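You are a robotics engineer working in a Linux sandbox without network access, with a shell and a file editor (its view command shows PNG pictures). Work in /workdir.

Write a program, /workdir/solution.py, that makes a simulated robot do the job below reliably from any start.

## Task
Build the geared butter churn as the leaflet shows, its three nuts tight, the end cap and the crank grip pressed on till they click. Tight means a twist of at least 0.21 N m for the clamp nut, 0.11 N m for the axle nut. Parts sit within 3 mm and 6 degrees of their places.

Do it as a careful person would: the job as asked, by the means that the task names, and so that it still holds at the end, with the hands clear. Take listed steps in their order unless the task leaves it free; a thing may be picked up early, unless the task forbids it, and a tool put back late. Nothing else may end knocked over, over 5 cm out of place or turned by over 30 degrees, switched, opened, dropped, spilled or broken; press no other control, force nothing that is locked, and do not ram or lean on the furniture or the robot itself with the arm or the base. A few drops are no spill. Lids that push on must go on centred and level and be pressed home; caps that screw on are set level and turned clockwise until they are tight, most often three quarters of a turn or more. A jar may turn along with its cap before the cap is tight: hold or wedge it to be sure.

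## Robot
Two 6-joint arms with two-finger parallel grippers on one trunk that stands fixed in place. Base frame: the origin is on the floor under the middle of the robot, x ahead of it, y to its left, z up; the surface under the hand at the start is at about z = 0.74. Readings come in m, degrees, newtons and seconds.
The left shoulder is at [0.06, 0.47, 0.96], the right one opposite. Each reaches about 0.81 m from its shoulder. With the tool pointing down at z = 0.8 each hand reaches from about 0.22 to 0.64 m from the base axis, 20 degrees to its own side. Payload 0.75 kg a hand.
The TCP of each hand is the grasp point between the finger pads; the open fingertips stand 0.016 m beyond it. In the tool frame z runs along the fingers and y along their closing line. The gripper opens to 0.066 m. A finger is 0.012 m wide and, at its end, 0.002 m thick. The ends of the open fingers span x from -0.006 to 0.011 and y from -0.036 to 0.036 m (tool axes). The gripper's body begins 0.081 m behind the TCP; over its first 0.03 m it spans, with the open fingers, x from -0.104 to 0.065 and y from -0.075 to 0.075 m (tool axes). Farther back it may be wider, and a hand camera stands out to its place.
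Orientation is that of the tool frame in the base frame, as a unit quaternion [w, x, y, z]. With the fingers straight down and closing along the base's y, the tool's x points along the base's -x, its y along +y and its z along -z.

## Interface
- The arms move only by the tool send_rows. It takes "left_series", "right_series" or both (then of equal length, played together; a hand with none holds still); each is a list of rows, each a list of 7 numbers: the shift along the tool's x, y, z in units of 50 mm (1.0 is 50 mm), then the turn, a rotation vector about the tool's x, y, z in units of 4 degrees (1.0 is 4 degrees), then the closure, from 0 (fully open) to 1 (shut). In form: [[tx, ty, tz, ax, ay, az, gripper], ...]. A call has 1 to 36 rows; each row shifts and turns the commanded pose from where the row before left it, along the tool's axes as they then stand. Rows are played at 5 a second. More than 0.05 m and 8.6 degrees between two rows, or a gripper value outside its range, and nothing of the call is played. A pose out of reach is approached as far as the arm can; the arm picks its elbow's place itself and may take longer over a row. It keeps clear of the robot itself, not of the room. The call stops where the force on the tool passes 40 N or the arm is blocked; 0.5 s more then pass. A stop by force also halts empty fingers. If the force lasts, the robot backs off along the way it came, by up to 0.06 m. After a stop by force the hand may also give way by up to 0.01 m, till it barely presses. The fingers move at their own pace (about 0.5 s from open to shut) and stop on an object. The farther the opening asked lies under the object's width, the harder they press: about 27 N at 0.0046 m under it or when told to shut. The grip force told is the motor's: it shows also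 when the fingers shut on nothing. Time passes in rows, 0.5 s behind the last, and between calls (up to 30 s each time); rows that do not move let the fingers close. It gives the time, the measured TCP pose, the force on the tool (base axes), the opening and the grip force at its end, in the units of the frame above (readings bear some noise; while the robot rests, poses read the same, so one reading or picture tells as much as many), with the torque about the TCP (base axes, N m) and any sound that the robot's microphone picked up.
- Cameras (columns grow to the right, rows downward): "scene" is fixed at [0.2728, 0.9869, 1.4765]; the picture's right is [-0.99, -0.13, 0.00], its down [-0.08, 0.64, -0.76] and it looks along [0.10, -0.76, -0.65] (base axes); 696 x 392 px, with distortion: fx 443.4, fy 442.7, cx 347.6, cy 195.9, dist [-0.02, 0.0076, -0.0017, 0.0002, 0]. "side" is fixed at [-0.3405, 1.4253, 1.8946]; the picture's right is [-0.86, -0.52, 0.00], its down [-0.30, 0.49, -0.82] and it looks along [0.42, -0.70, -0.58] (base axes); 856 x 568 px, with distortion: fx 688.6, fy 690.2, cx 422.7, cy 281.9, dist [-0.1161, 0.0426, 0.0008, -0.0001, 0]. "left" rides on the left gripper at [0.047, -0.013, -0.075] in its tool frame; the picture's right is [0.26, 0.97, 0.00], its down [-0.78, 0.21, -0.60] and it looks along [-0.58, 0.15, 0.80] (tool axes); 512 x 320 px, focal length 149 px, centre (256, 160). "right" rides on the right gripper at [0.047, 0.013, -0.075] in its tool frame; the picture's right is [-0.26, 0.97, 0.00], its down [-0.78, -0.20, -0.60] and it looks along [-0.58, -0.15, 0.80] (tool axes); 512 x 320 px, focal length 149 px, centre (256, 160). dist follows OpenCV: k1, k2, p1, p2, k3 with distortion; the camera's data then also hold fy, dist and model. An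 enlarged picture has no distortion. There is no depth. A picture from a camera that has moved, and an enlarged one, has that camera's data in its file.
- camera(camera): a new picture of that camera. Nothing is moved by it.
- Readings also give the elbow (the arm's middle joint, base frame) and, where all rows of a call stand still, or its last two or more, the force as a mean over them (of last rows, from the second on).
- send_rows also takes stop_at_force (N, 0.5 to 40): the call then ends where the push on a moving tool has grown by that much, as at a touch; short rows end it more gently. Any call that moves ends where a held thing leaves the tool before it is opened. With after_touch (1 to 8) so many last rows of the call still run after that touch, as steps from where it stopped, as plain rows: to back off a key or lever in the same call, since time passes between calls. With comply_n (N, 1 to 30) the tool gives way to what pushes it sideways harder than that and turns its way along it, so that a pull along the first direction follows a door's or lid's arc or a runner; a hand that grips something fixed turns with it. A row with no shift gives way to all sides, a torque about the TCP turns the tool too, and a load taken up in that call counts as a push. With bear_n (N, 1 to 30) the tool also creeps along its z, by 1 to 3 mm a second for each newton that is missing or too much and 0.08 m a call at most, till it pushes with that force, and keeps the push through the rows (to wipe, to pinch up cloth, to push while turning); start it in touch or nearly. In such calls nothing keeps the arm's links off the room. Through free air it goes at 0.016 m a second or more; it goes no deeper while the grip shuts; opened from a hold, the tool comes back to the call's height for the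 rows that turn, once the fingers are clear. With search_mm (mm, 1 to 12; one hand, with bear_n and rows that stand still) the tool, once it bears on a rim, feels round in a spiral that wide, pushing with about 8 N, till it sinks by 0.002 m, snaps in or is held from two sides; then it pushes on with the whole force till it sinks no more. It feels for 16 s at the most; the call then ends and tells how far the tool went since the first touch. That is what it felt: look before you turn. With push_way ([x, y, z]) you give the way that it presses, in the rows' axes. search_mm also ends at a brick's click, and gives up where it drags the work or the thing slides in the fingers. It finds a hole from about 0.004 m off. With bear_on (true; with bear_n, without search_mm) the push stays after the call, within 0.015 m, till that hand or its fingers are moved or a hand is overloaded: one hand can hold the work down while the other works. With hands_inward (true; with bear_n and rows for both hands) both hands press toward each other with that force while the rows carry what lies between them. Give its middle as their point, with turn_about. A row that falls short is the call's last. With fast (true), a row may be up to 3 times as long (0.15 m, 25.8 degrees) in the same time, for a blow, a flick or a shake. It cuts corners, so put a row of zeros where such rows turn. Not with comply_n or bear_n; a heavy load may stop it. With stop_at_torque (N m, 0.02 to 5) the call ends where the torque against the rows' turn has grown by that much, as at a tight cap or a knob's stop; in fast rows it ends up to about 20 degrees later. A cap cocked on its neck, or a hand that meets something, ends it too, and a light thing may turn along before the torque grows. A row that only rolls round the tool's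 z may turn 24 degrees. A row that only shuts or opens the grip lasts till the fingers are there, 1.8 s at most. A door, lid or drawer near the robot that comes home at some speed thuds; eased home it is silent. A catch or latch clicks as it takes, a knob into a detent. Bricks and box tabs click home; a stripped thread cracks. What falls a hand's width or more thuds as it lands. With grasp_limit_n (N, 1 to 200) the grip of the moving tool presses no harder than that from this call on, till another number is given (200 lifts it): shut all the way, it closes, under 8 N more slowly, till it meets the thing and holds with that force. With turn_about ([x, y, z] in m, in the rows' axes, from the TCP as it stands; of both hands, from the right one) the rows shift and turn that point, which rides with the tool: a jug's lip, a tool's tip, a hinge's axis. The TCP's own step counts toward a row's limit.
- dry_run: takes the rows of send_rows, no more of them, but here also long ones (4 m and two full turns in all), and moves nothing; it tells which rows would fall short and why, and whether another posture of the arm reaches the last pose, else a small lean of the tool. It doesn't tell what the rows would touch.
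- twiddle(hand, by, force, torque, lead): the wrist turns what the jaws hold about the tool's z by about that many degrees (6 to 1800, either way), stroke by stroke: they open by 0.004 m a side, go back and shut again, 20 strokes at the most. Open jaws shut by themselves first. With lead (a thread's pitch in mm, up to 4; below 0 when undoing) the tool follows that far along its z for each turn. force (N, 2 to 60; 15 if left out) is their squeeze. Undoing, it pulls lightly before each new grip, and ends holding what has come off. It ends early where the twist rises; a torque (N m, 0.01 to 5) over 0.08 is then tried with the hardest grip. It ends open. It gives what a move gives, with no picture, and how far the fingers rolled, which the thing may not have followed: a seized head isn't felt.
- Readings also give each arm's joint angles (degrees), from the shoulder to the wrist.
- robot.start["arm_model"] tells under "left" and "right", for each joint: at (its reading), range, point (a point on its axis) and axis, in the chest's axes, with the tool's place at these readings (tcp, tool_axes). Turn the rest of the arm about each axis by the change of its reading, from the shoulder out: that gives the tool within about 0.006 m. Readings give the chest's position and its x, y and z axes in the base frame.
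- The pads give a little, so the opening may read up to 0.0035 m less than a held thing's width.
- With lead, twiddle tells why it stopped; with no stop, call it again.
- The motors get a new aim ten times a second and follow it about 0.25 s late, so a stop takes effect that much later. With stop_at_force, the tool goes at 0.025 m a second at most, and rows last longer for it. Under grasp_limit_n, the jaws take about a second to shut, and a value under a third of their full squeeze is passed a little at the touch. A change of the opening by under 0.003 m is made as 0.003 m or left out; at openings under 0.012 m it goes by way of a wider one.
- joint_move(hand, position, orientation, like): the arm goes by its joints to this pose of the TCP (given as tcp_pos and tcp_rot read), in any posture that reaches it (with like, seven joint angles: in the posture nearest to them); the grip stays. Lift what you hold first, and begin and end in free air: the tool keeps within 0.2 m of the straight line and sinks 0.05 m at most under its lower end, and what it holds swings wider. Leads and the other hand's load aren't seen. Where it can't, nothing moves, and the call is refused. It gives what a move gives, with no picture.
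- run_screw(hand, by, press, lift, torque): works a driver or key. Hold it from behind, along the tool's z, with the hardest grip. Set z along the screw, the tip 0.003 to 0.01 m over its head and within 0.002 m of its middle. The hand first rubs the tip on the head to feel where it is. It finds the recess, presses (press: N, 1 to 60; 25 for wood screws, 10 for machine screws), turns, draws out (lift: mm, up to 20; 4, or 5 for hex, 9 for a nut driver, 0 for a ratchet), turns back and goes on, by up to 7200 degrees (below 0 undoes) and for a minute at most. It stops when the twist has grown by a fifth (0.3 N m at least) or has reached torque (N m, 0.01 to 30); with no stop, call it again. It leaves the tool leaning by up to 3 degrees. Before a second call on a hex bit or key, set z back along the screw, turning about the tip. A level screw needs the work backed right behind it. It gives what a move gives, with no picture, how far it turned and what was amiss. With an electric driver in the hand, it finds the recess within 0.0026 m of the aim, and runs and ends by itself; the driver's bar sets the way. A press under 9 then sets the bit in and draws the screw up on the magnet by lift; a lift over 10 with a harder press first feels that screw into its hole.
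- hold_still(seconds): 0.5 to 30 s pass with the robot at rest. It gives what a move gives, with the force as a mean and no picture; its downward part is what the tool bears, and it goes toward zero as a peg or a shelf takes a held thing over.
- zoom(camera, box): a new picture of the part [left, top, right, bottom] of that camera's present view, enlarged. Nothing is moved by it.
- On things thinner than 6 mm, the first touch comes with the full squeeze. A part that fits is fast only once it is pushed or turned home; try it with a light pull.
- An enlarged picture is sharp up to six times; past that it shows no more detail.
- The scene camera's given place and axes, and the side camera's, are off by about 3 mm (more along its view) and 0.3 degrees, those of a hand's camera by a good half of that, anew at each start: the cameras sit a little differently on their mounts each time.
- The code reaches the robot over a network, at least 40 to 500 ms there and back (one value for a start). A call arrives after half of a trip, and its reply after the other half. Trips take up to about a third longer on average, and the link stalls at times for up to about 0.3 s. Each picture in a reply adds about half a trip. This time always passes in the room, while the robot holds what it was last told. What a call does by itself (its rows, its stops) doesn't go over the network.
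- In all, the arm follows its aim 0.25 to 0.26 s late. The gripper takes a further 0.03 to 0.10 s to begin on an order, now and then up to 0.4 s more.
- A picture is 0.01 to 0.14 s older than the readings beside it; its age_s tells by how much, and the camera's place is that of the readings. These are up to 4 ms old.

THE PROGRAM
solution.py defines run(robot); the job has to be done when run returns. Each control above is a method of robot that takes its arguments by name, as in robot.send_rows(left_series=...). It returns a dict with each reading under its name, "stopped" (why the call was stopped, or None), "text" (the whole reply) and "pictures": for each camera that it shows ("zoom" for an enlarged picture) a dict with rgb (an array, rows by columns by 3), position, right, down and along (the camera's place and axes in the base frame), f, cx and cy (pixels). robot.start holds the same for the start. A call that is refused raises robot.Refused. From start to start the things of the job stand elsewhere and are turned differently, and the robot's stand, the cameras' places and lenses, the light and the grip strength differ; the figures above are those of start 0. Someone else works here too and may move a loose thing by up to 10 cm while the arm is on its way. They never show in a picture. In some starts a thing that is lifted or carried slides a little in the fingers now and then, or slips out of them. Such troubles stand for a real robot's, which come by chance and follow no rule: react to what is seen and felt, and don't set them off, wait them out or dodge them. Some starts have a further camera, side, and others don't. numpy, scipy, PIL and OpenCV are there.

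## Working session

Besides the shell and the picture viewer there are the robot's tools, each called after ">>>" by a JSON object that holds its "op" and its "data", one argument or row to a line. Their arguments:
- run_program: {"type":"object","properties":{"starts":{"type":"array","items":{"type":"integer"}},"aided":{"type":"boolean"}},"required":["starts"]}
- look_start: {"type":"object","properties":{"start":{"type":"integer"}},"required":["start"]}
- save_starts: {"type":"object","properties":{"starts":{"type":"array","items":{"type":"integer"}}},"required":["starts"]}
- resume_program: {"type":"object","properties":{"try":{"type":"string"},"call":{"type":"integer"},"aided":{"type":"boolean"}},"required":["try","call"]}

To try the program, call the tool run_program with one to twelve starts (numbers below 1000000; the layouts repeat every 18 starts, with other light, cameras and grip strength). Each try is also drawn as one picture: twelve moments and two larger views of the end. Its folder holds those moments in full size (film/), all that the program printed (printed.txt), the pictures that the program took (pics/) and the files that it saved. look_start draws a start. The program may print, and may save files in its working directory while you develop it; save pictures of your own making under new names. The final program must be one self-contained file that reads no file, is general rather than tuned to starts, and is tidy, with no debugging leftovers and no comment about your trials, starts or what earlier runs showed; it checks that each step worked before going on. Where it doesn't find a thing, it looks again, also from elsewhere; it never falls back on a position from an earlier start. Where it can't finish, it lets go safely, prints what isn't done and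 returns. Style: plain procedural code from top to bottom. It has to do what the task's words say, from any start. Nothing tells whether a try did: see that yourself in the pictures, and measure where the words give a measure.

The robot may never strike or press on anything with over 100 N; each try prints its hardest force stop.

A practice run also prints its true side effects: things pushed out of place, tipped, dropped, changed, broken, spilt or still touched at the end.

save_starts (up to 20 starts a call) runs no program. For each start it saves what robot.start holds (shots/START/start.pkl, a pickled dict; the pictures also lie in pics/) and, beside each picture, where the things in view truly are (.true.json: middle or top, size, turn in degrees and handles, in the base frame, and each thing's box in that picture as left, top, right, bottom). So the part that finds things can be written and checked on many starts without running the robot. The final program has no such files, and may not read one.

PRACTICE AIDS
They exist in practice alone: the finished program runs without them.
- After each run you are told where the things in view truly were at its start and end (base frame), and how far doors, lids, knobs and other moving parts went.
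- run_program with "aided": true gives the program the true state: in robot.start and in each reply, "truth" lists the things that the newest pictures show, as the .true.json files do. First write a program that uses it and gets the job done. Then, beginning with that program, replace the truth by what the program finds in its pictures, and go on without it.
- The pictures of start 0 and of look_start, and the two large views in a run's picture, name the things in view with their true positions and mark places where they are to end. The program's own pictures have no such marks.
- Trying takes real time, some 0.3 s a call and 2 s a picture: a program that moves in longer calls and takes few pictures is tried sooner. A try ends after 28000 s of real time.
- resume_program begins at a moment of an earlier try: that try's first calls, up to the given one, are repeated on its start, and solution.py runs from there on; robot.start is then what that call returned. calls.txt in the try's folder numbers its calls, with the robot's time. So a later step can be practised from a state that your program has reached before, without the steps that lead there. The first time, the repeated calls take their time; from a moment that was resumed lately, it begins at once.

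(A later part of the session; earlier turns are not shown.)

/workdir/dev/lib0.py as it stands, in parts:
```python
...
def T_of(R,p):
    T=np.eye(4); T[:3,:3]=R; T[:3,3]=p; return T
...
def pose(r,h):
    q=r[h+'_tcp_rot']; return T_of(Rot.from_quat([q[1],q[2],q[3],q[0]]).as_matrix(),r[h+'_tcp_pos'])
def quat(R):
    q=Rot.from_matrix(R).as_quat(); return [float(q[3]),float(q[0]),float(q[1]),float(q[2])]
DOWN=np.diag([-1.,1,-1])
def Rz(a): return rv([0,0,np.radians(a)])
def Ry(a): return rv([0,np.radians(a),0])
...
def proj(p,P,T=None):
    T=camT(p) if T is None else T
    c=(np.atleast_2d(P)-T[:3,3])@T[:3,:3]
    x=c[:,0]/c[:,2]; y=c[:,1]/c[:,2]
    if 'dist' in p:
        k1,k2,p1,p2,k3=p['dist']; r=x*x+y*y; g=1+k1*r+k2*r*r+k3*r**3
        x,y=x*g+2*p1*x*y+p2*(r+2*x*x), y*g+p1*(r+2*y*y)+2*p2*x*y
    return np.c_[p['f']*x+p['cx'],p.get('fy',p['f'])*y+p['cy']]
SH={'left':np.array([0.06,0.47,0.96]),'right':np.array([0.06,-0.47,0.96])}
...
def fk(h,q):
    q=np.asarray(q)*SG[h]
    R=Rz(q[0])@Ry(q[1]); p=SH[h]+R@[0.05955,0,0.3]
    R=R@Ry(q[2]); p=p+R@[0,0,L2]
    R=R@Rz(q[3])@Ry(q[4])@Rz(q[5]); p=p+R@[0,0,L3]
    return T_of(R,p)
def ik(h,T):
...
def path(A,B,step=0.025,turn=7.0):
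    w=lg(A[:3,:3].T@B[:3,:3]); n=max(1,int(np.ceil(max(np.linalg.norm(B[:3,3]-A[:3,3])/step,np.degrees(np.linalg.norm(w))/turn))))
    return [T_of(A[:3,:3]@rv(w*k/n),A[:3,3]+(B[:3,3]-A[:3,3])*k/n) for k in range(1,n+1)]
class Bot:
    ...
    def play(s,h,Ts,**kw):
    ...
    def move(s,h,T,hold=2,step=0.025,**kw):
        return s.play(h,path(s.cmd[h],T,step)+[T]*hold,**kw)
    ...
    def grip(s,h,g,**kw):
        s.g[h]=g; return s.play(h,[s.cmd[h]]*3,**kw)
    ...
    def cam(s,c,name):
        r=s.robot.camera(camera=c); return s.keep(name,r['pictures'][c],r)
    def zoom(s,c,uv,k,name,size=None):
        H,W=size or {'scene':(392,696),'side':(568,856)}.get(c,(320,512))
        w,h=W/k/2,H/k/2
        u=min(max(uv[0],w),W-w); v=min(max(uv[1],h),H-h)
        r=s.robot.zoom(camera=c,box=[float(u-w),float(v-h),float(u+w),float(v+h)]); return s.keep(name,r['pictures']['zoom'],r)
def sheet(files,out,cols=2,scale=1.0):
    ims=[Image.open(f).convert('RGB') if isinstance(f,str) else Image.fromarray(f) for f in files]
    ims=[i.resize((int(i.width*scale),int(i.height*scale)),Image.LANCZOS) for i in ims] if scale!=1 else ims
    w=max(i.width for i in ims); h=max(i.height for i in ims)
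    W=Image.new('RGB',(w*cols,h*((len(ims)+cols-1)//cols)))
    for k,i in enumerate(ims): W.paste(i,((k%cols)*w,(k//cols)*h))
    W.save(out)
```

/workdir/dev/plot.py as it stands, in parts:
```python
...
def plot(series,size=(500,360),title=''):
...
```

>>> {"op": "run_program", "data": {
  "starts": [3]
}}

```text
start 3: the program ran to its end; ended at 262 s after 115 calls; force stops 0; side effects: none; picture: runs/007_start3/film.png
truly, at the start (base frame, m): churn stand middle [0.426, 0.159, 0.814], turned -91.0 degrees; churn jar middle [0.514, 0.381, 0.795], turned -151.0 degrees; churn paddle middle [0.551, 0.596, 0.816], turned 15.0 degrees; seal ring middle [0.328, 0.398, 0.746], turned 24.0 degrees; gear plate middle [0.505, -0.041, 0.771], turned -2.0 degrees; shaft bush middle [0.235, 0.243, 0.748], turned -166.0 degrees; small gear middle [0.302, -0.048, 0.749], turned 124.0 degrees; large gear middle [0.53, -0.249, 0.754], turned -78.0 degrees; clamp nut middle [0.324, 0.196, 0.748], turned -59.0 degrees; clamp nut middle [0.544, 0.157, 0.748], turned -35.0 degrees; axle nut middle [0.304, 0.141, 0.748], turned 174.0 degrees; end cap middle [0.352, 0.569, 0.747], turned -57.0 degrees; crank grip middle [0.286, -0.146, 0.751], turned 11.0 degrees; leaflet middle [0.754, -0.101, 0.873], turned -94.0 degrees
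truly, at the end (base frame, m): churn stand middle [0.426, 0.159, 0.814], turned -91.0 degrees; churn jar middle [0.514, 0.381, 0.795], turned -151.0 degrees; churn paddle middle [0.551, 0.596, 0.816], turned 15.0 degrees; seal ring middle [0.328, 0.398, 0.746], turned 24.0 degrees; gear plate middle [0.505, -0.041, 0.771], turned -2.0 degrees; shaft bush middle [0.235, 0.243, 0.748], turned -166.0 degrees; small gear middle [0.302, -0.048, 0.749], turned 124.0 degrees; large gear middle [0.53, -0.249, 0.754], turned -78.0 degrees; clamp nut middle [0.324, 0.196, 0.748], turned -59.0 degrees; clamp nut middle [0.544, 0.157, 0.748], turned -35.0 degrees; axle nut middle [0.304, 0.141, 0.748], turned 174.0 degrees; end cap middle [0.352, 0.569, 0.747], turned -57.0 degrees; crank grip middle [0.286, -0.146, 0.751], turned 11.0 degrees; leaflet middle [0.754, -0.101, 0.873], turned -94.0 degrees
0 2 16 1 [-0.31  0.61  0.54  0.12  0.04 -0.34] [-2.   2.2 -6. ]
0 2 16 -1 [ 0.04  0.6   0.78 -0.27  0.1   0.12] [-3.5  2.2 -7.1]
0 4 24 1 [-0.01  0.79  0.48 -0.1   0.01  0.02] [-1.9  1.2 -6.7]
0 4 24 -1 [0.08 0.66 0.45 0.24 0.04 0.01] [-2.5 -0.3 -5.8]
0 4 32 1 [-0.1   0.53  0.41  0.19  0.11 -0.27] [-2.1  0.8 -4.9]
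0 4 32 -1 [-0.09  0.46  0.57  0.14 -0.1  -0.01] [-2.2  0.9 -5.4]
0 4 16 1 [ 0.05  0.64  0.61 -0.01  0.24 -0.18] [-3.5  1.2 -6.5]
0 4 16 -1 [-0.13  0.49  0.62  0.21  0.3  -0.08] [-3.7  1.5 -5.7]
0 6 30 1 [ 0.02  0.29  0.7   0.03 -0.02 -0.22] [-3.2  1.1 -5.1]
0 6 30 -1 [-0.14  0.2   0.71  0.11  0.53  0.06] [-4.8  2.4 -4.6]
1 2 16 1 [-0.07  1.3   1.29 -0.09 -0.64 -0.18] [ -0.5   1.9 -18.7]
1 2 16 -1 [ 0.05  0.79  0.54 -0.02  0.21 -0.07] [ -1.8   1.4 -10.1]
1 4 24 1 [-0.04  1.73  0.55 -0.25 -0.33 -0.05] [  0.7   1.1 -18.9]
1 4 24 -1 [ 0.01  1.33  0.75  0.15 -0.38  0.24] [ -1.    0.2 -16.2]
1 4 32 1 [-0.06  1.36  1.12  0.02 -0.14  0.17] [ -1.6   2.5 -18.4]
1 4 32 -1 [-0.03  1.12  0.78  0.08  0.2  -0.03] [ -2.    2.2 -14.4]
1 4 16 1 [-0.14  1.38  0.17  0.08  0.56 -0.02] [ -0.7   2.3 -13.6]
1 4 16 -1 [ 0.03  1.94  0.21 -0.07 -0.03  0.38] [ -0.2   0.1 -19. ]
1 6 30 1 [-0.11  1.3   0.2   0.14  0.03 -0.1 ] [  0.1   0.7 -13.1]
1 6 30 -1 [ 0.12  1.7  -0.03  0.01  0.37  0.24] [ -1.4  -0.2 -15.5]
```

```bash
cd /workdir; rm /tmp/a.png; python3 - <<'E'
import sys,glob; sys.path.insert(0,'/workdir/dev')
from lib0 import *; from plot import plot
L=pickle.load(open(glob.glob('runs/007*/log.pkl')[0],'rb'))
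sheet([plot([([l[1][j] for l in L if l[0]==pi],[l[2][j]-l[1][j] for l in L if l[0]==pi]) for pi in (0,1)],(420,280),'j%d'%j) for j in range(6)],'/tmp/a.png',3)
E
```

```text
(no output)
```

View /tmp/a.png

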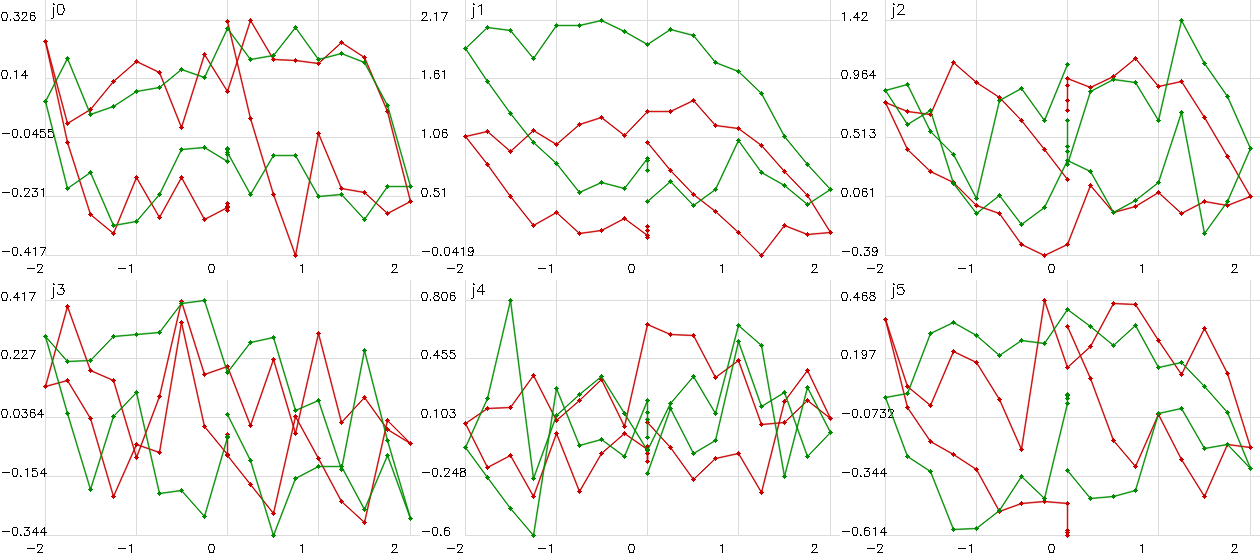

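```bash
cd /workdir; cat > solution.py <<'E'
import sys; sys.path.insert(0,'/workdir/dev')
from lib0 import *
np.set_printoptions(suppress=True,linewidth=200)
def run(robot):
    b=Bot(robot); h='left'; log=[]
    b.move('right',T_of(DOWN,[0.25,-0.4,1.05]),step=0.04)
    def qm(): return ik(h,pose(b.r,h))
    p=np.array([0.42,0.2,0.95]); T0=T_of(DOWN,p)
    b.move(h,T0); q0=ik(h,b.cmd[h])
    def pr(n): print(n,b.r['clock'],np.round(qm()-ik(h,b.cmd[h]),2),np.round((pose(b.r,h)[:3,3]-b.cmd[h][:3,3])*1e3,1),b.r['left_ft_force'])
    pr('arr')
    for k in range(5): b.play(h,[T0]*3); pr('zero')
    for k in range(5): b.r=robot.hold_still(seconds=3); pr('hold')
    for k in range(6):
        b.move(h,T_of(DOWN,p+[0,0,0.02])); b.move(h,T0); pr('fast')
    for k in range(6):
        b.move(h,T_of(DOWN,p+[0,0,0.02])); b.move(h,T0,step=0.002); pr('slow')
    for k in range(20):
        b.move(h,T_of(DOWN,p-[0,0,0.001*k]),hold=1); pr('1mm')
E
```

```text
(no output)
```

>>> {"op": "run_program", "data": {
  "starts": [3]
}}

```text
start 3: the program ran to its end; ended at 92 s after 56 calls; force stops 0; side effects: none; picture: runs/008_start3/film.png
truly, at the start (base frame, m): churn stand middle [0.426, 0.159, 0.814], turned -91.0 degrees; churn jar middle [0.514, 0.381, 0.795], turned -151.0 degrees; churn paddle middle [0.551, 0.596, 0.816], turned 15.0 degrees; seal ring middle [0.328, 0.398, 0.746], turned 24.0 degrees; gear plate middle [0.505, -0.041, 0.771], turned -2.0 degrees; shaft bush middle [0.235, 0.243, 0.748], turned -166.0 degrees; small gear middle [0.302, -0.048, 0.749], turned 124.0 degrees; large gear middle [0.53, -0.249, 0.754], turned -78.0 degrees; clamp nut middle [0.324, 0.196, 0.748], turned -59.0 degrees; clamp nut middle [0.544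, 0.157, 0.748], turned -35.0 degrees; axle nut middle [0.304, 0.141, 0.748], turned 174.0 degrees; end cap middle [0.352, 0.569, 0.747], turned -57.0 degrees; crank grip middle [0.286, -0.146, 0.751], turned 11.0 degrees; leaflet middle [0.754, -0.101, 0.873], turned -94.0 degrees
truly, at the end (base frame, m): churn stand middle [0.426, 0.159, 0.814], turned -91.0 degrees; churn jar middle [0.514, 0.381, 0.795], turned -151.0 degrees; churn paddle middle [0.551, 0.596, 0.816], turned 15.0 degrees; seal ring middle [0.328, 0.398, 0.746], turned 24.0 degrees; gear plate middle [0.505, -0.041, 0.771], turned -2.0 degrees; shaft bush middle [0.235, 0.243, 0.748], turned -166.0 degrees; small gear middle [0.302, -0.048, 0.749], turned 124.0 degrees; large gear middle [0.53, -0.249, 0.754], turned -78.0 degrees; clamp nut middle [0.324, 0.196, 0.748], turned -59.0 degrees; clamp nut middle [0.544, 0.157, 0.748], turned -35.0 degrees; axle nut middle [0.304, 0.141, 0.748], turned 174.0 degrees; end cap middle [0.352, 0.569, 0.747], turned -57.0 degrees; crank grip middle [0.286, -0.146, 0.751], turned 11.0 degrees
.05 -0.68 -0.1   0.23  0.16] [ 0.9 -2.8  3.9] [1.6, -1.4, 3.2]
fast 37.0 [ 0.27 -0.09 -0.41 -0.12  0.16  0.18] [ 0.1 -2.2  2.8] [2.1, -2.9, 1.7]
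fast 39.5 [ 0.1  -0.01 -0.63 -0.14  0.46  0.02] [ 0.9 -1.1  3.3] [2.8, -2.7, 1.4]
fast 42.0 [ 0.05 -0.05 -0.91 -0.12  0.61 -0.03] [ 1.7 -1.3  5. ] [2.1, -1.1, 2.8]
fast 44.5 [ 0.02 -0.   -0.82 -0.02  0.41 -0.09] [ 1.9 -1.5  4.2] [2.1, -0.9, 2.5]
slow 48.9 [ 0.05 -0.1  -0.51 -0.19  0.18 -0.02] [ 1.6 -0.9  3.4] [1.5, -1.1, 1.9]
slow 53.4 [ 0.01 -0.09 -0.71 -0.02  0.38 -0.1 ] [ 1.6 -1.2  4.3] [1.1, -1.1, 1.3]
slow 57.9 [ 0.1  -0.18 -0.35 -0.19  0.09  0.03] [ 1.  -0.9  3.2] [2.8, -1.5, 2.6]
slow 62.4 [ 0.06 -0.13 -0.84 -0.16  0.37 -0.02] [ 2.2 -1.5  5.3] [0.3, -0.3, 2.4]
slow 66.8 [ 0.04 -0.21 -0.55 -0.09  0.26 -0.06] [ 1.4 -1.   4.5] [1.5, -1.9, 2.8]
slow 71.3 [ 0.02 -0.11 -0.81 -0.09  0.42 -0.07] [ 2.  -1.3  5. ] [-0.4, -0.5, 1.2]
1mm 72.3 [ 0.02 -0.1  -0.79 -0.09  0.38 -0.07] [ 2.  -1.3  4.8] [-0.8, 0.1, 1.8]
1mm 73.4 [ 0.02 -0.14 -0.89 -0.09  0.52 -0.07] [ 2.  -1.3  5.6] [1.5, -0.5, 3.0]
1mm 74.4 [-0.03 -0.26 -0.78 -0.07  0.37 -0.12] [ 2.2 -1.1  6. ] [0.2, -0.9, 3.6]
1mm 75.5 [ 0.   -0.12 -0.95 -0.09  0.57 -0.09] [ 2.2 -1.3  5.8] [-0.3, 0.1, 2.4]
1mm 76.5 [ 0.03 -0.11 -1.01 -0.09  0.61 -0.07] [ 2.2 -1.5  6. ] [1.2, -0.8, 2.8]
1mm 77.5 [-0.01 -0.24 -0.8  -0.07  0.38 -0.1 ] [ 2.2 -1.3  6. ] [0.6, -0.9, 2.7]
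1mm 78.6 [-0.   -0.28 -0.6  -0.09  0.38 -0.09] [ 1.5 -0.7  5.3] [0.8, -0.5, 2.8]
1mm 79.6 [ 0.01 -0.28 -0.64 -0.09  0.42 -0.08] [ 1.5 -0.8  5.5] [0.8, -0.3, 2.5]
1mm 80.7 [ 0.   -0.24 -0.68 -0.02  0.5  -0.11] [ 1.3 -0.9  5.3] [-1.6, 0.8, 0.6]
1mm 81.7 [-0.02 -0.24 -0.69 -0.07  0.27 -0.11] [ 2.2 -1.2  5.4] [0.3, 0.0, 3.1]
1mm 82.7 [-0.   -0.21 -0.75 -0.09  0.45 -0.09] [ 1.9 -1.   5.4] [0.3, -1.0, 3.4]
1mm 83.8 [ 0.04 -0.3  -0.61 -0.17  0.32 -0.03] [ 1.7 -1.   5.5] [0.6, 0.4, 2.6]
1mm 84.8 [ 0.04 -0.34 -0.58 -0.17  0.32 -0.03] [ 1.6 -0.9  5.6] [0.6, -0.5, 3.1]
1mm 85.8 [ 0.02 -0.36 -0.63 -0.17  0.39 -0.05] [ 1.7 -0.8  6. ] [-1.0, -0.2, 3.0]
1mm 86.9 [-0.03 -0.4  -0.59 -0.07  0.32 -0.12] [ 1.8 -0.8  6.1] [0.1, -2.1, 3.2]
1mm 87.9 [-0.03 -0.47 -0.54 -0.07  0.34 -0.13] [ 1.6 -0.6  6.4] [0.7, -0.8, 3.3]
1mm 89.0 [-0.05 -0.48 -0.57 -0.07  0.38 -0.14] [ 1.7 -0.5  6.6] [0.2, -0.2, 3.0]
1mm 90.0 [-0.02 -0.35 -0.65 -0.07  0.33 -0.12] [ 2. -1.  6.] [1.1, -0.2, 2.2]
1mm 91.0 [-0.03 -0.37 -0.48 -0.07  0.18 -0.12] [ 1.8 -0.8  5.3] [0.6, -0.8, 2.8]
1mm 92.1 [-0.04 -0.38 -0.47 -0.07  0.19 -0.13] [ 1.8 -0.7  5.4] [0.9, -0.7, 2.9]
```

```bash
cd /workdir; head -22 runs/008*/printed.txt
```

```text
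arr 5.3 [ 0.48 -0.18  0.16 -0.04  0.34  0.37] [-3.7 -1.7  0.6] [-6.6, 3.6, -1.0]
zero 6.5 [ 0.48 -0.2   0.17 -0.12  0.26  0.4 ] [-3.4 -1.7  0.7] [-5.9, 4.5, -1.4]
zero 7.8 [ 0.48 -0.16  0.1  -0.12  0.3   0.39] [-3.2 -1.8  0.8] [-4.9, 3.5, -0.9]
zero 9.0 [ 0.47 -0.09 -0.06 -0.12  0.38  0.38] [-2.8 -2.   1. ] [-4.8, 3.3, -0.5]
zero 10.2 [ 0.46 -0.07 -0.08 -0.12  0.39  0.37] [-2.7 -2.   1. ] [-5.5, 3.1, -1.1]
zero 11.5 [ 0.44 -0.16  0.02 -0.09  0.2   0.34] [-2.5 -2.   1.1] [-5.3, 3.4, -0.8]
hold 15.1 [ 0.43 -0.14  0.   -0.09  0.21  0.34] [-2.4 -2.   1.1] [-4.5, 2.8, 0.6]
hold 18.7 [ 0.4  -0.08 -0.09 -0.09  0.24  0.3 ] [-2.  -2.   1.1] [-3.4, 1.5, -0.5]
hold 22.4 [ 0.41 -0.05 -0.16 -0.17  0.19  0.33] [-1.5 -2.2  1.2] [-3.1, 1.3, -0.1]
hold 26.0 [ 0.39 -0.02 -0.21 -0.17  0.21  0.32] [-1.3 -2.2  1.2] [-3.0, 1.3, 0.6]
hold 29.6 [ 0.37  0.01 -0.23 -0.17  0.2   0.29] [-1.1 -2.1  1.1] [-1.8, 2.0, -0.1]
fast 32.1 [ 0.28 -0.02 -0.69 -0.12  0.37  0.19] [ 0.5 -2.6  3.7] [1.7, -2.3, 2.5]
fast 34.6 [ 0.26 -0.05 -0.68 -0.1   0.23  0.16] [ 0.9 -2.8  3.9] [1.6, -1.4, 3.2]
fast 37.0 [ 0.27 -0.09 -0.41 -0.12  0.16  0.18] [ 0.1 -2.2  2.8] [2.1, -2.9, 1.7]
fast 39.5 [ 0.1  -0.01 -0.63 -0.14  0.46  0.02] [ 0.9 -1.1  3.3] [2.8, -2.7, 1.4]
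fast 42.0 [ 0.05 -0.05 -0.91 -0.12  0.61 -0.03] [ 1.7 -1.3  5. ] [2.1, -1.1, 2.8]
fast 44.5 [ 0.02 -0.   -0.82 -0.02  0.41 -0.09] [ 1.9 -1.5  4.2] [2.1, -0.9, 2.5]
slow 48.9 [ 0.05 -0.1  -0.51 -0.19  0.18 -0.02] [ 1.6 -0.9  3.4] [1.5, -1.1, 1.9]
slow 53.4 [ 0.01 -0.09 -0.71 -0.02  0.38 -0.1 ] [ 1.6 -1.2  4.3] [1.1, -1.1, 1.3]
slow 57.9 [ 0.1  -0.18 -0.35 -0.19  0.09  0.03] [ 1.  -0.9  3.2] [2.8, -1.5, 2.6]
slow 62.4 [ 0.06 -0.13 -0.84 -0.16  0.37 -0.02] [ 2.2 -1.5  5.3] [0.3, -0.3, 2.4]
slow 66.8 [ 0.04 -0.21 -0.55 -0.09  0.26 -0.06] [ 1.4 -1.   4.5] [1.5, -1.9, 2.8]
```

```bash
cd /workdir; cat >> dev/lib0.py <<'E'
def settle(b,h,T,n=5,tol=0.0007):
    for k in range(n):
        M=pose(b.r,h); e=T[:3,3]-M[:3,3]
        if np.linalg.norm(e)<tol: break
        C=b.cmd[h].copy(); C[:3,3]+=e*(1.0 if k==0 else 1.2); b.move(h,C,hold=1)
def travel(b,h,T,z=0.97):
    A=b.cmd[h].copy(); A[2,3]=max(z,A[2,3]); B=T.copy(); B[2,3]=max(z,B[2,3])
    b.play(h,path(b.cmd[h],A,0.03)+path(A,B,0.04)+path(B,T,0.025)+[T]*2)
E
cat > solution.py <<'E'
import sys; sys.path.insert(0,'/workdir/dev')
from lib0 import *
np.set_printoptions(suppress=True,linewidth=200)
def run(robot):
    b=Bot(robot)
    tr=robot.start['truth']
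    home={h:T_of(Rz(-SH[h][1]*90)@DOWN,[0.26,SH[h][1]*0.6,1.03]) for h in SH}
    for h in SH: b.move(h,home[h],step=0.04)
    jobs=[(9,'left',0.762,0,0),(5,'left',0.763,0,0),(11,'left',0.764,0,0),(2,'left',0.86,0,0),(3,'left',0.759,1,0),(6,'right',0.766,0,0),(7,'right',0.770,0,0),(10,'right',0.763,0,0),(12,'right',0.760,2,0),(4,'right',0.776,3,0)]
    for i,h,z,mode,_ in jobs:
        t=tr[i]; n=t['name'].replace(' ','_'); c=np.array(t['centre']); o='left' if h=='right' else 'right'
        d=c-SH[h]; yaw=np.degrees(np.arctan2(d[1],d[0])); p=c.copy(); p[2]=z
        if mode==1: p[:2]+=(Rz(yaw)@[0,-0.046,0])[:2]
        if mode==2: yaw=t['yaw']+270
        if mode==3: p[:2]+=[0,0.047]; yaw=90
        if i==7: yaw=30
        if mode==2: yaw=20
        T=T_of(Rz(yaw)@DOWN,p); A=T.copy(); A[2,3]+=0.03
        b.g[h]=0.3 if mode!=1 else 0.5
        travel(b,h,A); settle(b,h,A); b.cam(h,n+'_above')
        b.move(h,b.cmd[h]@T_of(np.eye(3),[0,0,0.03]),step=0.006); settle(b,h,T,2)
        put=b.cmd[h].copy()
        b.grip(h,1); print(n,b.r[h+'_gripper_width'],b.r[h+'_gripper_force'],np.round((pose(b.r,h)[:3,3]-p)*1e3,1))
        S=np.array([0.33,0.04*np.sign(SH[h][1]),0.98+(0.04 if i==2 else 0)]); d=S-SH[o]; d[2]=0; d/=np.linalg.norm(d); oy=np.degrees(np.arctan2(d[1],d[0]))
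        travel(b,h,T_of(Rz(oy+180)@DOWN,S),0.98)
        print('   force',b.r[h+'_ft_force'],b.r[h+'_gripper_width'])
        q=b.cam(h,n+'_held'); b.zoom(h,proj(q,pose(b.r,h)[:3,3]+[0,0,-0.015])[0],3,n+'_heldz')
        M=pose(b.r,h)[:3,3]-[0,0,{2:0.06}.get(i,0.015)]
        far={2:0.12,3:0.13,4:0.15,7:0.09}.get(i,0.07)
        for nm,dz in (('level',0.047),('below',-0.03)):
            R=Rz(oy)@Ry(-90)@DOWN
            T=T_of(R,M-d*far+[0,0,dz])
            if nm=='level': b.move(o,T_of(R,M-d*(far+0.06)+[0,0,dz]),step=0.04,hold=0)
            b.move(o,T); settle(b,o,T,2)
            q=b.cam(o,n+'_'+nm+'_full'); b.zoom(o,proj(q,M)[0],{2:1.6,3:1.8,4:1.6,7:2.7,12:4}.get(i,6),n+'_'+nm)
        b.move(o,T_of(R,M-d*(far+0.06)+[0,0,0.05]),step=0.04,hold=0); b.move(o,home[o],step=0.04)
        A=put.copy(); A[2,3]+=0.03
        travel(b,h,A,0.98); b.move(h,put,step=0.006); b.grip(h,0.3); travel(b,h,home[h])
E
```

```text
(no output)
```

>>> {"op": "run_program", "data": {
  "starts": [4],
  "aided": true
}}

```text
start 4: the program ran to its end; ended at 589 s after 413 calls; force stops 1, the hardest at 40 N; side effects: none; picture: runs/009_start4/film.png
truly, at the start (base frame, m): churn stand middle [0.489, -0.007, 0.814], turned -89.0 degrees; churn jar middle [0.596, 0.215, 0.795], turned 52.0 degrees; churn paddle middle [0.519, 0.369, 0.816], turned -179.0 degrees; seal ring middle [0.395, 0.268, 0.746], turned -77.0 degrees; gear plate middle [0.513, -0.197, 0.771], turned -2.0 degrees; shaft bush middle [0.371, 0.117, 0.748], turned 65.0 degrees; small gear middle [0.374, -0.018, 0.749], turned -35.0 degrees; large gear middle [0.462, -0.358, 0.754], turned -86.0 degrees; clamp nut middle [0.65, 0.096, 0.748], turned 35.0 degrees; clamp nut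 middle [0.358, 0.058, 0.748], turned -46.0 degrees; axle nut middle [0.358, -0.277, 0.748], turned -23.0 degrees; end cap middle [0.36, 0.158, 0.747], turned 78.0 degrees; crank grip middle [0.37, -0.147, 0.751], turned -160.0 degrees
truly, at the end (base frame, m): churn stand middle [0.489, -0.007, 0.814], turned -89.0 degrees; churn jar middle [0.596, 0.215, 0.795], turned 52.0 degrees; churn paddle middle [0.53, 0.371, 0.816], turned -179.0 degrees; seal ring middle [0.4, 0.274, 0.746], turned -80.0 degrees; gear plate middle [0.513, -0.197, 0.771], turned -2.0 degrees; shaft bush middle [0.371, 0.116, 0.748], turned 63.0 degrees; small gear middle [0.374, -0.018, 0.749], turned -35.0 degrees; large gear middle [0.462, -0.358, 0.754], turned -86.0 degrees; clamp nut middle [0.65, 0.096, 0.748], turned 35.0 degrees; clamp nut middle [0.358, 0.055, 0.748], turned -53.0 degrees; axle nut middle [0.358, -0.277, 0.748], turned -23.0 degrees; end cap middle [0.36, 0.157, 0.747], turned 77.0 degrees; crank grip middle [0.37, -0.147, 0.751], turned -160.0 degrees
clamp_nut 0.0259 32.3 [-1.5  0.6 -2.4]
   force [-4.1, 5.2, -3.2] 0.0259
shaft_bush 0.0221 33.3 [-1.9  0.7 -3.7]
   force [-5.8, 9.3, -3.0] 0.0221
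end_cap 0.0147 33.5 [ 1.9 -2.7  0.7]
   force [-6.1, 9.4, -3.0] 0.0147
churn_paddle 0.0067 32.7 [-2.3  0.6 -3.3]
   force [-6.7, 11.9, -5.0] 0.0067
seal_ring 0.0077 33.5 [0.7 0.4 0. ]
   force [-6.8, 9.3, -2.8] 0.0077
stopped stopped in row 7 (right hand): the force on the tool passed its limit at 40 N (the readings are from after the stop) (hand on the other arm); the commanded pose is now the measured one
small_gear 0.0 22.8 [-27.5 201.9 396.6]
   force [0.7, -3.1, -8.5] 0.0
large_gear 0.0 26.1 [-145.6  358.3  616.1]
   force [-1.3, 0.2, 2.7] 0.0
axle_nut 0.0 26.3 [-17.7 388.  537.8]
   force [-0.2, -1.2, -3.0] 0.0
crank_grip 0.0 22.4 [-368.   139.4  656.2]
   force [4.6, -1.9, 0.5] 0.0
gear_plate 0.0 21.1 [-698.5 -111.4   82.7]
   force [13.8, -4.6, 2.8] 0.0
```

```bash
cd /workdir; rm -f /tmp/a.png; python3 - <<'E'
import sys,glob; sys.path.insert(0,'/workdir/dev')
from lib0 import *
d='runs/009_start4/'
sheet([d+n+'_'+k+'.png' for n in ('clamp_nut','shaft_bush','end_cap','churn_paddle','seal_ring') for k in ('heldz','level','below')],'/tmp/a.png',3)
for n in ('clamp_nut','shaft_bush','end_cap','churn_paddle','seal_ring'):
    for k in ('above','level','below'):
        print(n,k,pickle.load(open(d+n+'_'+k+'.pkl','rb'))['read']['right_joint angles'])
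E
```

```text
clamp_nut above [43.2, -15.9, 0.0, 112.7, 0.3, 83.0, 0.8]
clamp_nut level [61.9, 12.7, 0.0, 128.4, -0.2, -51.1, -0.1]
clamp_nut below [61.9, 26.8, 0.0, 129.1, 0.0, -66.4, -0.2]
shaft_bush above [43.1, -16.3, 0.0, 112.8, 0.1, 83.1, 0.6]
shaft_bush level [62.1, 11.7, 0.0, 128.3, 0.3, -49.9, -0.3]
shaft_bush below [61.8, 25.8, 0.0, 129.1, -0.5, -65.4, -0.4]
end_cap above [43.2, -16.2, 0.0, 112.8, 0.5, 82.9, 0.8]
end_cap level [62.4, 11.5, 0.0, 128.1, 0.8, -49.6, -0.6]
end_cap below [61.8, 25.5, 0.0, 129.2, -0.3, -64.9, -0.5]
churn_paddle above [43.2, -16.4, 0.0, 112.8, 0.2, 83.2, 0.8]
churn_paddle level [63.8, 0.2, 0.0, 122.1, 69.9, -6.1, -62.7]
churn_paddle below [63.1, 13.5, 0.0, 125.8, 16.3, -18.9, -8.6]
seal_ring above [59.0, -24.1, 0.0, 144.8, 35.6, -1.4, -31.1]
seal_ring level [56.4, 35.6, 0.0, 120.7, -13.4, -104.6, -3.5]
seal_ring below [57.7, 52.0, 0.0, 104.6, -13.2, -104.7, -4.7]
```

View /tmp/a.png

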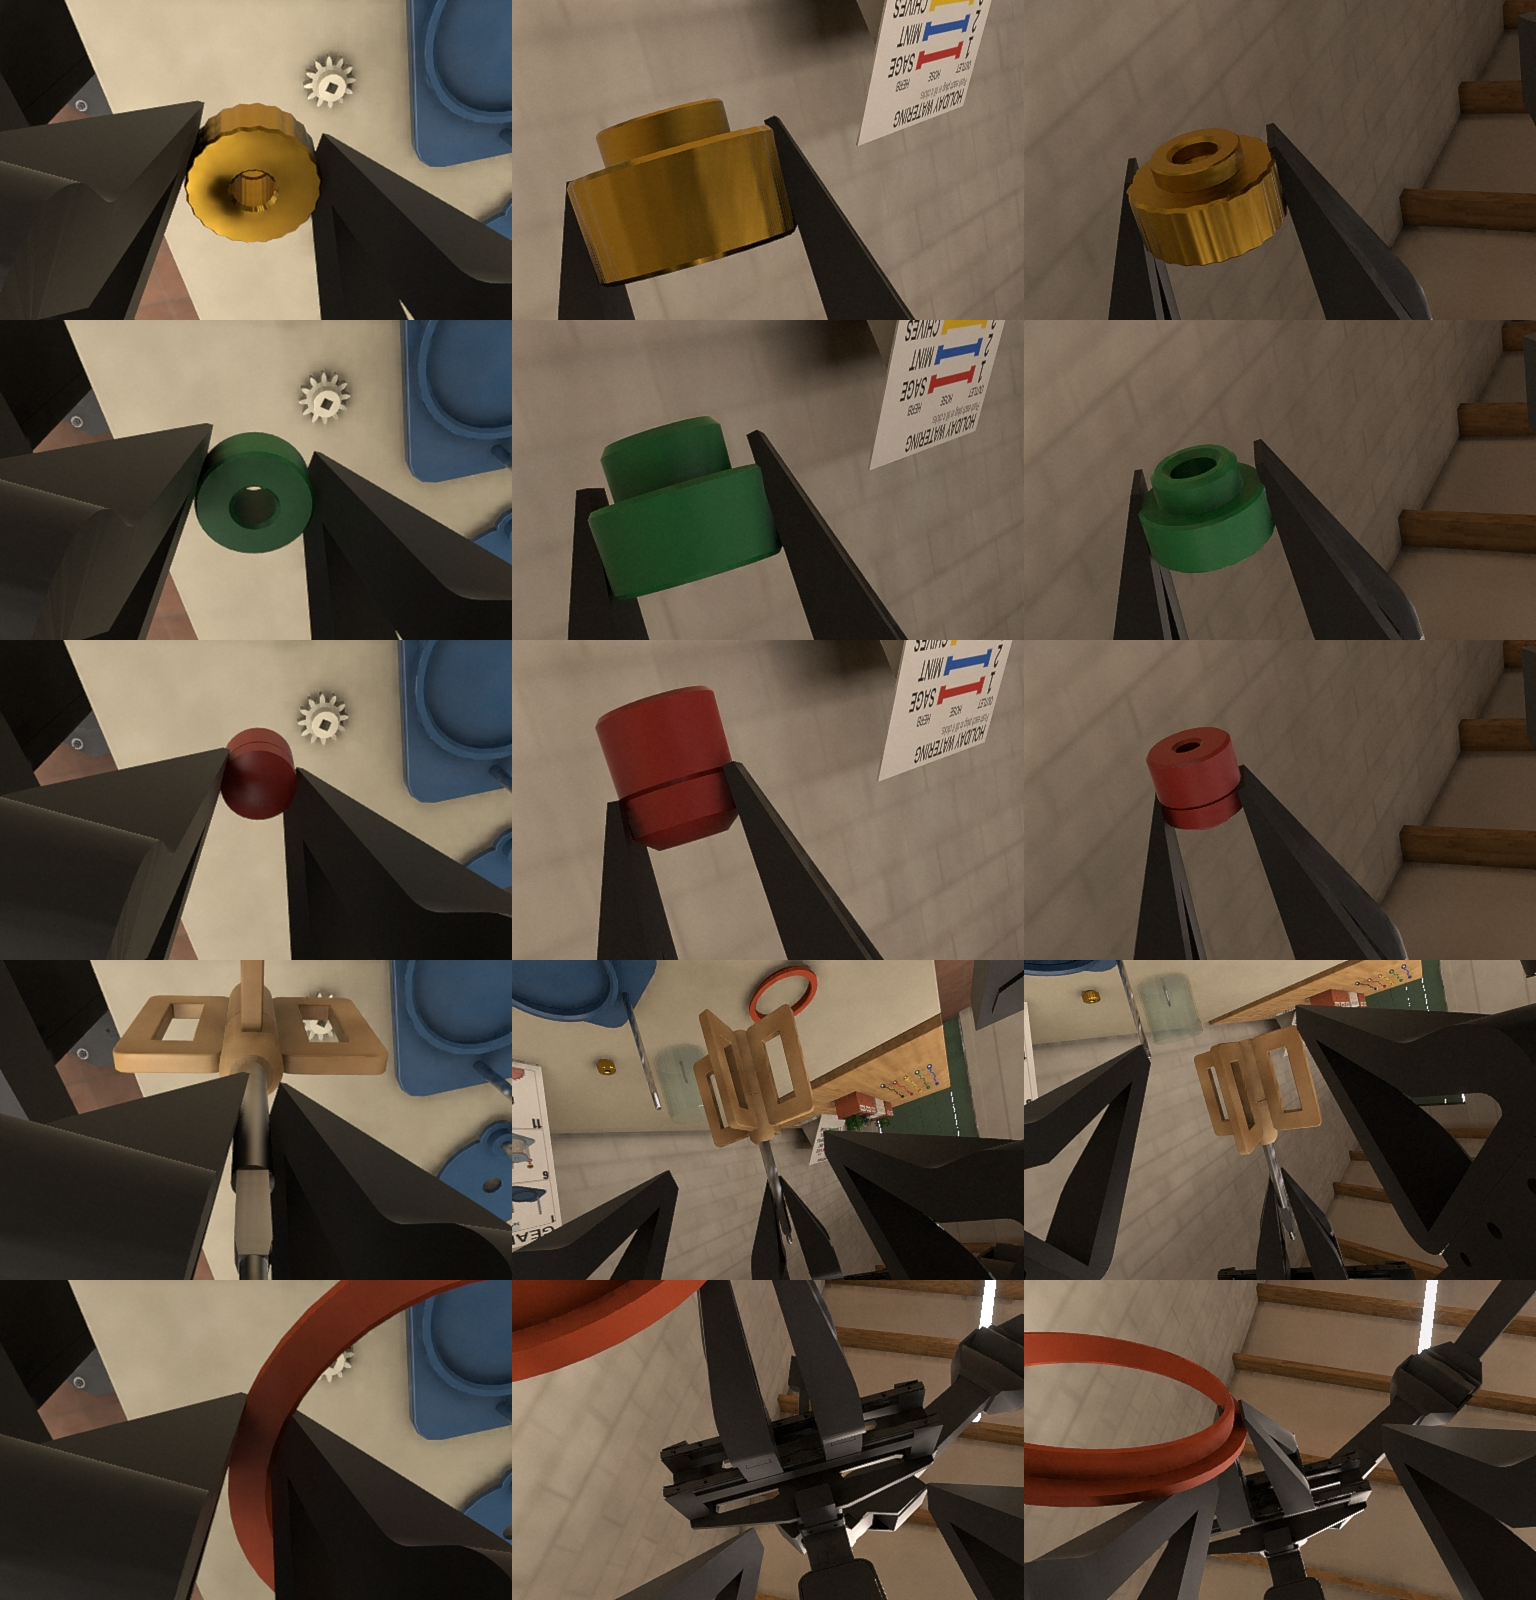

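```bash
cd /workdir; cat >> dev/lib0.py <<'E'
def jq(b,h,q):
    T=fk(h,q); q=[float(v) for v in q]
    b.r=b.robot.joint_move(hand=h,position=[float(v) for v in T[:3,3]],orientation=quat(T[:3,:3]),like=q[:2]+[0.0]+q[2:]); b.cmd[h]=T
def ikn(h,T):
    q=ik(h,T)
    if abs(q[3])>90: q[3]-=180*np.sign(q[3]); q[4]=-q[4]; q[5]-=180*np.sign(q[5])
    return q
E
cat > solution.py <<'E'
import sys; sys.path.insert(0,'/workdir/dev')
from lib0 import *
np.set_printoptions(suppress=True,linewidth=200)
def run(robot):
    b=Bot(robot)
    tr=robot.start['truth']
    home={h:T_of(Rz(-SH[h][1]*90)@DOWN,[0.26,SH[h][1]*0.6,1.03]) for h in SH}
    for h in SH: b.move(h,home[h],step=0.04)
    jobs=[(6,'right',0.766,0,0),(7,'right',0.770,0,0),(10,'right',0.763,0,0),(12,'right',0.760,2,0),(4,'right',0.766,3,0),(2,'left',0.85,0,0),(3,'left',0.759,1,0)]
    for i,h,z,mode,_ in jobs:
        t=tr[i]; n=t['name'].replace(' ','_'); c=np.array(t['centre']); o='left' if h=='right' else 'right'
        d=c-SH[h]; yaw=np.degrees(np.arctan2(d[1],d[0])); p=c.copy(); p[2]=z
        if mode==1: p[:2]+=(Rz(yaw)@[0,-0.046,0])[:2]
        if mode==3: p[:2]+=[0,0.046]; yaw=90
        if i==7: yaw=10
        if mode==2: yaw=20+90
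        T=T_of(Rz(yaw)@DOWN,p); A=T.copy(); A[2,3]+=0.03
        b.g[h]=0.3 if mode!=1 else 0.5
        travel(b,h,A); settle(b,h,A); b.cam(h,n+'_above')
        b.move(h,b.cmd[h]@T_of(np.eye(3),[0,0,0.03]),step=0.006); settle(b,h,T,2)
        put=b.cmd[h].copy()
        b.grip(h,1); print(n,b.r[h+'_gripper_width'],b.r[h+'_gripper_force'],np.round((pose(b.r,h)[:3,3]-p)*1e3,1))
        S=np.array([0.37,-0.03*np.sign(SH[h][1])*(i in (2,3,4)),0.98]); d=S-SH[o]; d[2]=0; d/=np.linalg.norm(d); oy=np.degrees(np.arctan2(d[1],d[0]))
        S[1]+=0.08*np.sign(SH[h][1])
        d=S-SH[o]; d[2]=0; d/=np.linalg.norm(d); oy=np.degrees(np.arctan2(d[1],d[0]))
        travel(b,h,T_of(Rz(oy+180)@DOWN,S),0.98)
        print('   force',b.r[h+'_ft_force'],b.r[h+'_gripper_width'])
        q=b.cam(h,n+'_held'); b.zoom(h,proj(q,pose(b.r,h)[:3,3]+[0,0,-0.015])[0],3,n+'_heldz')
        off={3:[0,0.046,0.015],4:[-0.048,0,0.015],2:[0,0,0.05]}.get(i,[0,0,0.015])
        M=(pose(b.r,h)@np.r_[off,1])[:3]
        far={2:0.10,3:0.11,4:0.13,7:0.09}.get(i,0.07)
        for nm,dz in (('level',0.047),('below',-0.03 if i!=2 else -0.06)):
            R=Rz(oy)@Ry(-90)@DOWN
            T=T_of(R,M-d*far+[0,0,dz])
            if nm=='level': jq(b,o,ikn(o,T_of(R,M-d*(far+0.03)+[0,0,dz])))
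            b.move(o,T); settle(b,o,T,2)
            q=b.cam(o,n+'_'+nm+'_full'); b.zoom(o,proj(q,M)[0],{2:1.6,3:2.2,4:1.8,7:3,12:4}.get(i,6),n+'_'+nm)
            print(b.r[o+'_joint angles'])
            if i==2 and nm=='below': b.zoom(o,proj(q,M-[0,0,0.06])[0],5,n+'_under')
            if i==2 and nm=='level': b.zoom(o,proj(q,M+[0,0,0.075])[0],5,n+'_top')
        b.move(o,T_of(R,M-d*(far+0.03)+[0,0,0.05]),step=0.04,hold=0); jq(b,o,ik(o,home[o]))
        A=put.copy(); A[2,3]+=0.03
        travel(b,h,A,0.98); b.move(h,put,step=0.006); b.grip(h,0.3); travel(b,h,home[h])
E
```

```text
(no output)
```

>>> {"op": "run_program", "data": {
  "starts": [4],
  "aided": true
}}

```text
start 4: the program ran to its end; ended at 353 s after 221 calls; force stops 1, the hardest at 50 N; side effects: none; picture: runs/010_start4/film.png
truly, at the start (base frame, m): churn stand middle [0.489, -0.007, 0.814], turned -89.0 degrees; churn jar middle [0.596, 0.215, 0.795], turned 52.0 degrees; churn paddle middle [0.519, 0.369, 0.816], turned -179.0 degrees; seal ring middle [0.395, 0.268, 0.746], turned -77.0 degrees; gear plate middle [0.513, -0.197, 0.771], turned -2.0 degrees; shaft bush middle [0.371, 0.117, 0.748], turned 65.0 degrees; small gear middle [0.374, -0.018, 0.749], turned -35.0 degrees; large gear middle [0.462, -0.358, 0.754], turned -86.0 degrees; clamp nut middle [0.65, 0.096, 0.748], turned 35.0 degrees; clamp nut middle [0.358, 0.058, 0.748], turned -46.0 degrees; axle nut middle [0.358, -0.277, 0.748], turned -23.0 degrees; end cap middle [0.36, 0.158, 0.747], turned 78.0 degrees; crank grip middle [0.37, -0.147, 0.751], turned -160.0 degrees
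truly, at the end (base frame, m): churn stand middle [0.492, -0.009, 0.814], turned -91.0 degrees; churn jar middle [0.596, 0.215, 0.795], turned 52.0 degrees; churn paddle middle [0.523, 0.374, 0.816], turned 178.0 degrees; seal ring middle [0.394, 0.267, 0.746], turned -77.0 degrees; gear plate middle [0.512, -0.217, 0.771], turned -12.0 degrees; shaft bush middle [0.371, 0.117, 0.748], turned 65.0 degrees; small gear middle [0.372, -0.016, 0.749], turned -35.0 degrees; large gear middle [0.463, -0.358, 0.754], turned -89.0 degrees; clamp nut middle [0.65, 0.096, 0.748], turned 35.0 degrees; clamp nut middle [0.358, 0.058, 0.748], turned -46.0 degrees; axle nut middle [0.358, -0.275, 0.748], turned -23.0 degrees; end cap middle [0.36, 0.158, 0.747], turned 78.0 degrees; crank grip middle [0.366, -0.145, 0.751], turned 119.0 degrees
small_gear 0.0166 33.1 [-0.1  0.3 -0.8]
   force [6.8, 8.0, -1.0] 0.0166
[60.8, 18.2, 0.0, 117.3, 0.5, -42.7, -0.3]
[60.2, 30.3, 0.0, 118.2, -0.7, -55.7, 0.2]
large_gear 0.0205 33.0 [-2.3 -1.  -3.6]
   force [-6.6, -7.8, -3.3] 0.0205
[60.9, 14.5, 0.0, 120.3, 0.7, -42.2, -0.5]
[60.8, 28.0, 0.0, 122.0, -0.3, -57.4, -0.1]
axle_nut 0.0237 33.4 [-0.6 -0.5 -1.2]
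   force [-5.5, -7.5, -2.6] 0.0237
[60.7, 17.4, 0.0, 116.1, 0.4, -40.6, -0.2]
[60.4, 29.7, 0.0, 117.6, -0.7, -54.5, 0.1]
stopped stopped in row 2 (right hand): the force on the tool passed its limit at 50 N (the readings are from after the stop); the commanded pose is now the measured one
crank_grip 0.0 24.6 [-0.7 16.3 16.1]
   force [-6.9, -7.9, -3.1] 0.0
[60.9, 18.0, 0.0, 116.0, 0.7, -41.1, -0.4]
[60.4, 29.9, 0.0, 117.5, -0.8, -55.0, 0.2]
gear_plate 0.0 25.9 [4.1 7.  8.9]
   force [-1.4, -2.1, -3.1] 0.0
[59.5, 0.1, 0.0, 146.0, 0.5, -54.1, -0.1]
[59.5, 20.5, 0.0, 146.6, 0.1, -74.9, -0.2]
churn_paddle 0.0067 32.7 [-1.3  1.1 -0.9]
   force [-7.9, 9.8, -3.3] 0.0067
[59.8, 17.2, 0.0, 129.7, 0.6, -54.6, -0.3]
[59.8, 38.7, 0.0, 126.8, 0.7, -73.1, -0.3]
seal_ring 0.008 33.0 [ 0.6  0.7 -0.5]
   force [-6.0, 10.3, -2.2] 0.008
[51.1, 11.4, 0.0, 130.0, -10.6, -49.5, 6.6]
[50.7, 25.7, 0.0, 130.4, -9.6, -64.1, 3.8]
```

```bash
cd /workdir; rm -f /tmp/a.png; python3 - <<'E'
import sys,glob; sys.path.insert(0,'/workdir/dev')
from lib0 import *
d='runs/010_start4/'
sheet([d+n+'_'+k+'.png' for n in ('small_gear','large_gear','axle_nut','seal_ring') for k in ('heldz','level','below')]+[d+'churn_paddle_'+k+'.png' for k in ('level','top','under')],'/tmp/a.png',3)
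E
```

```text
(no output)
```

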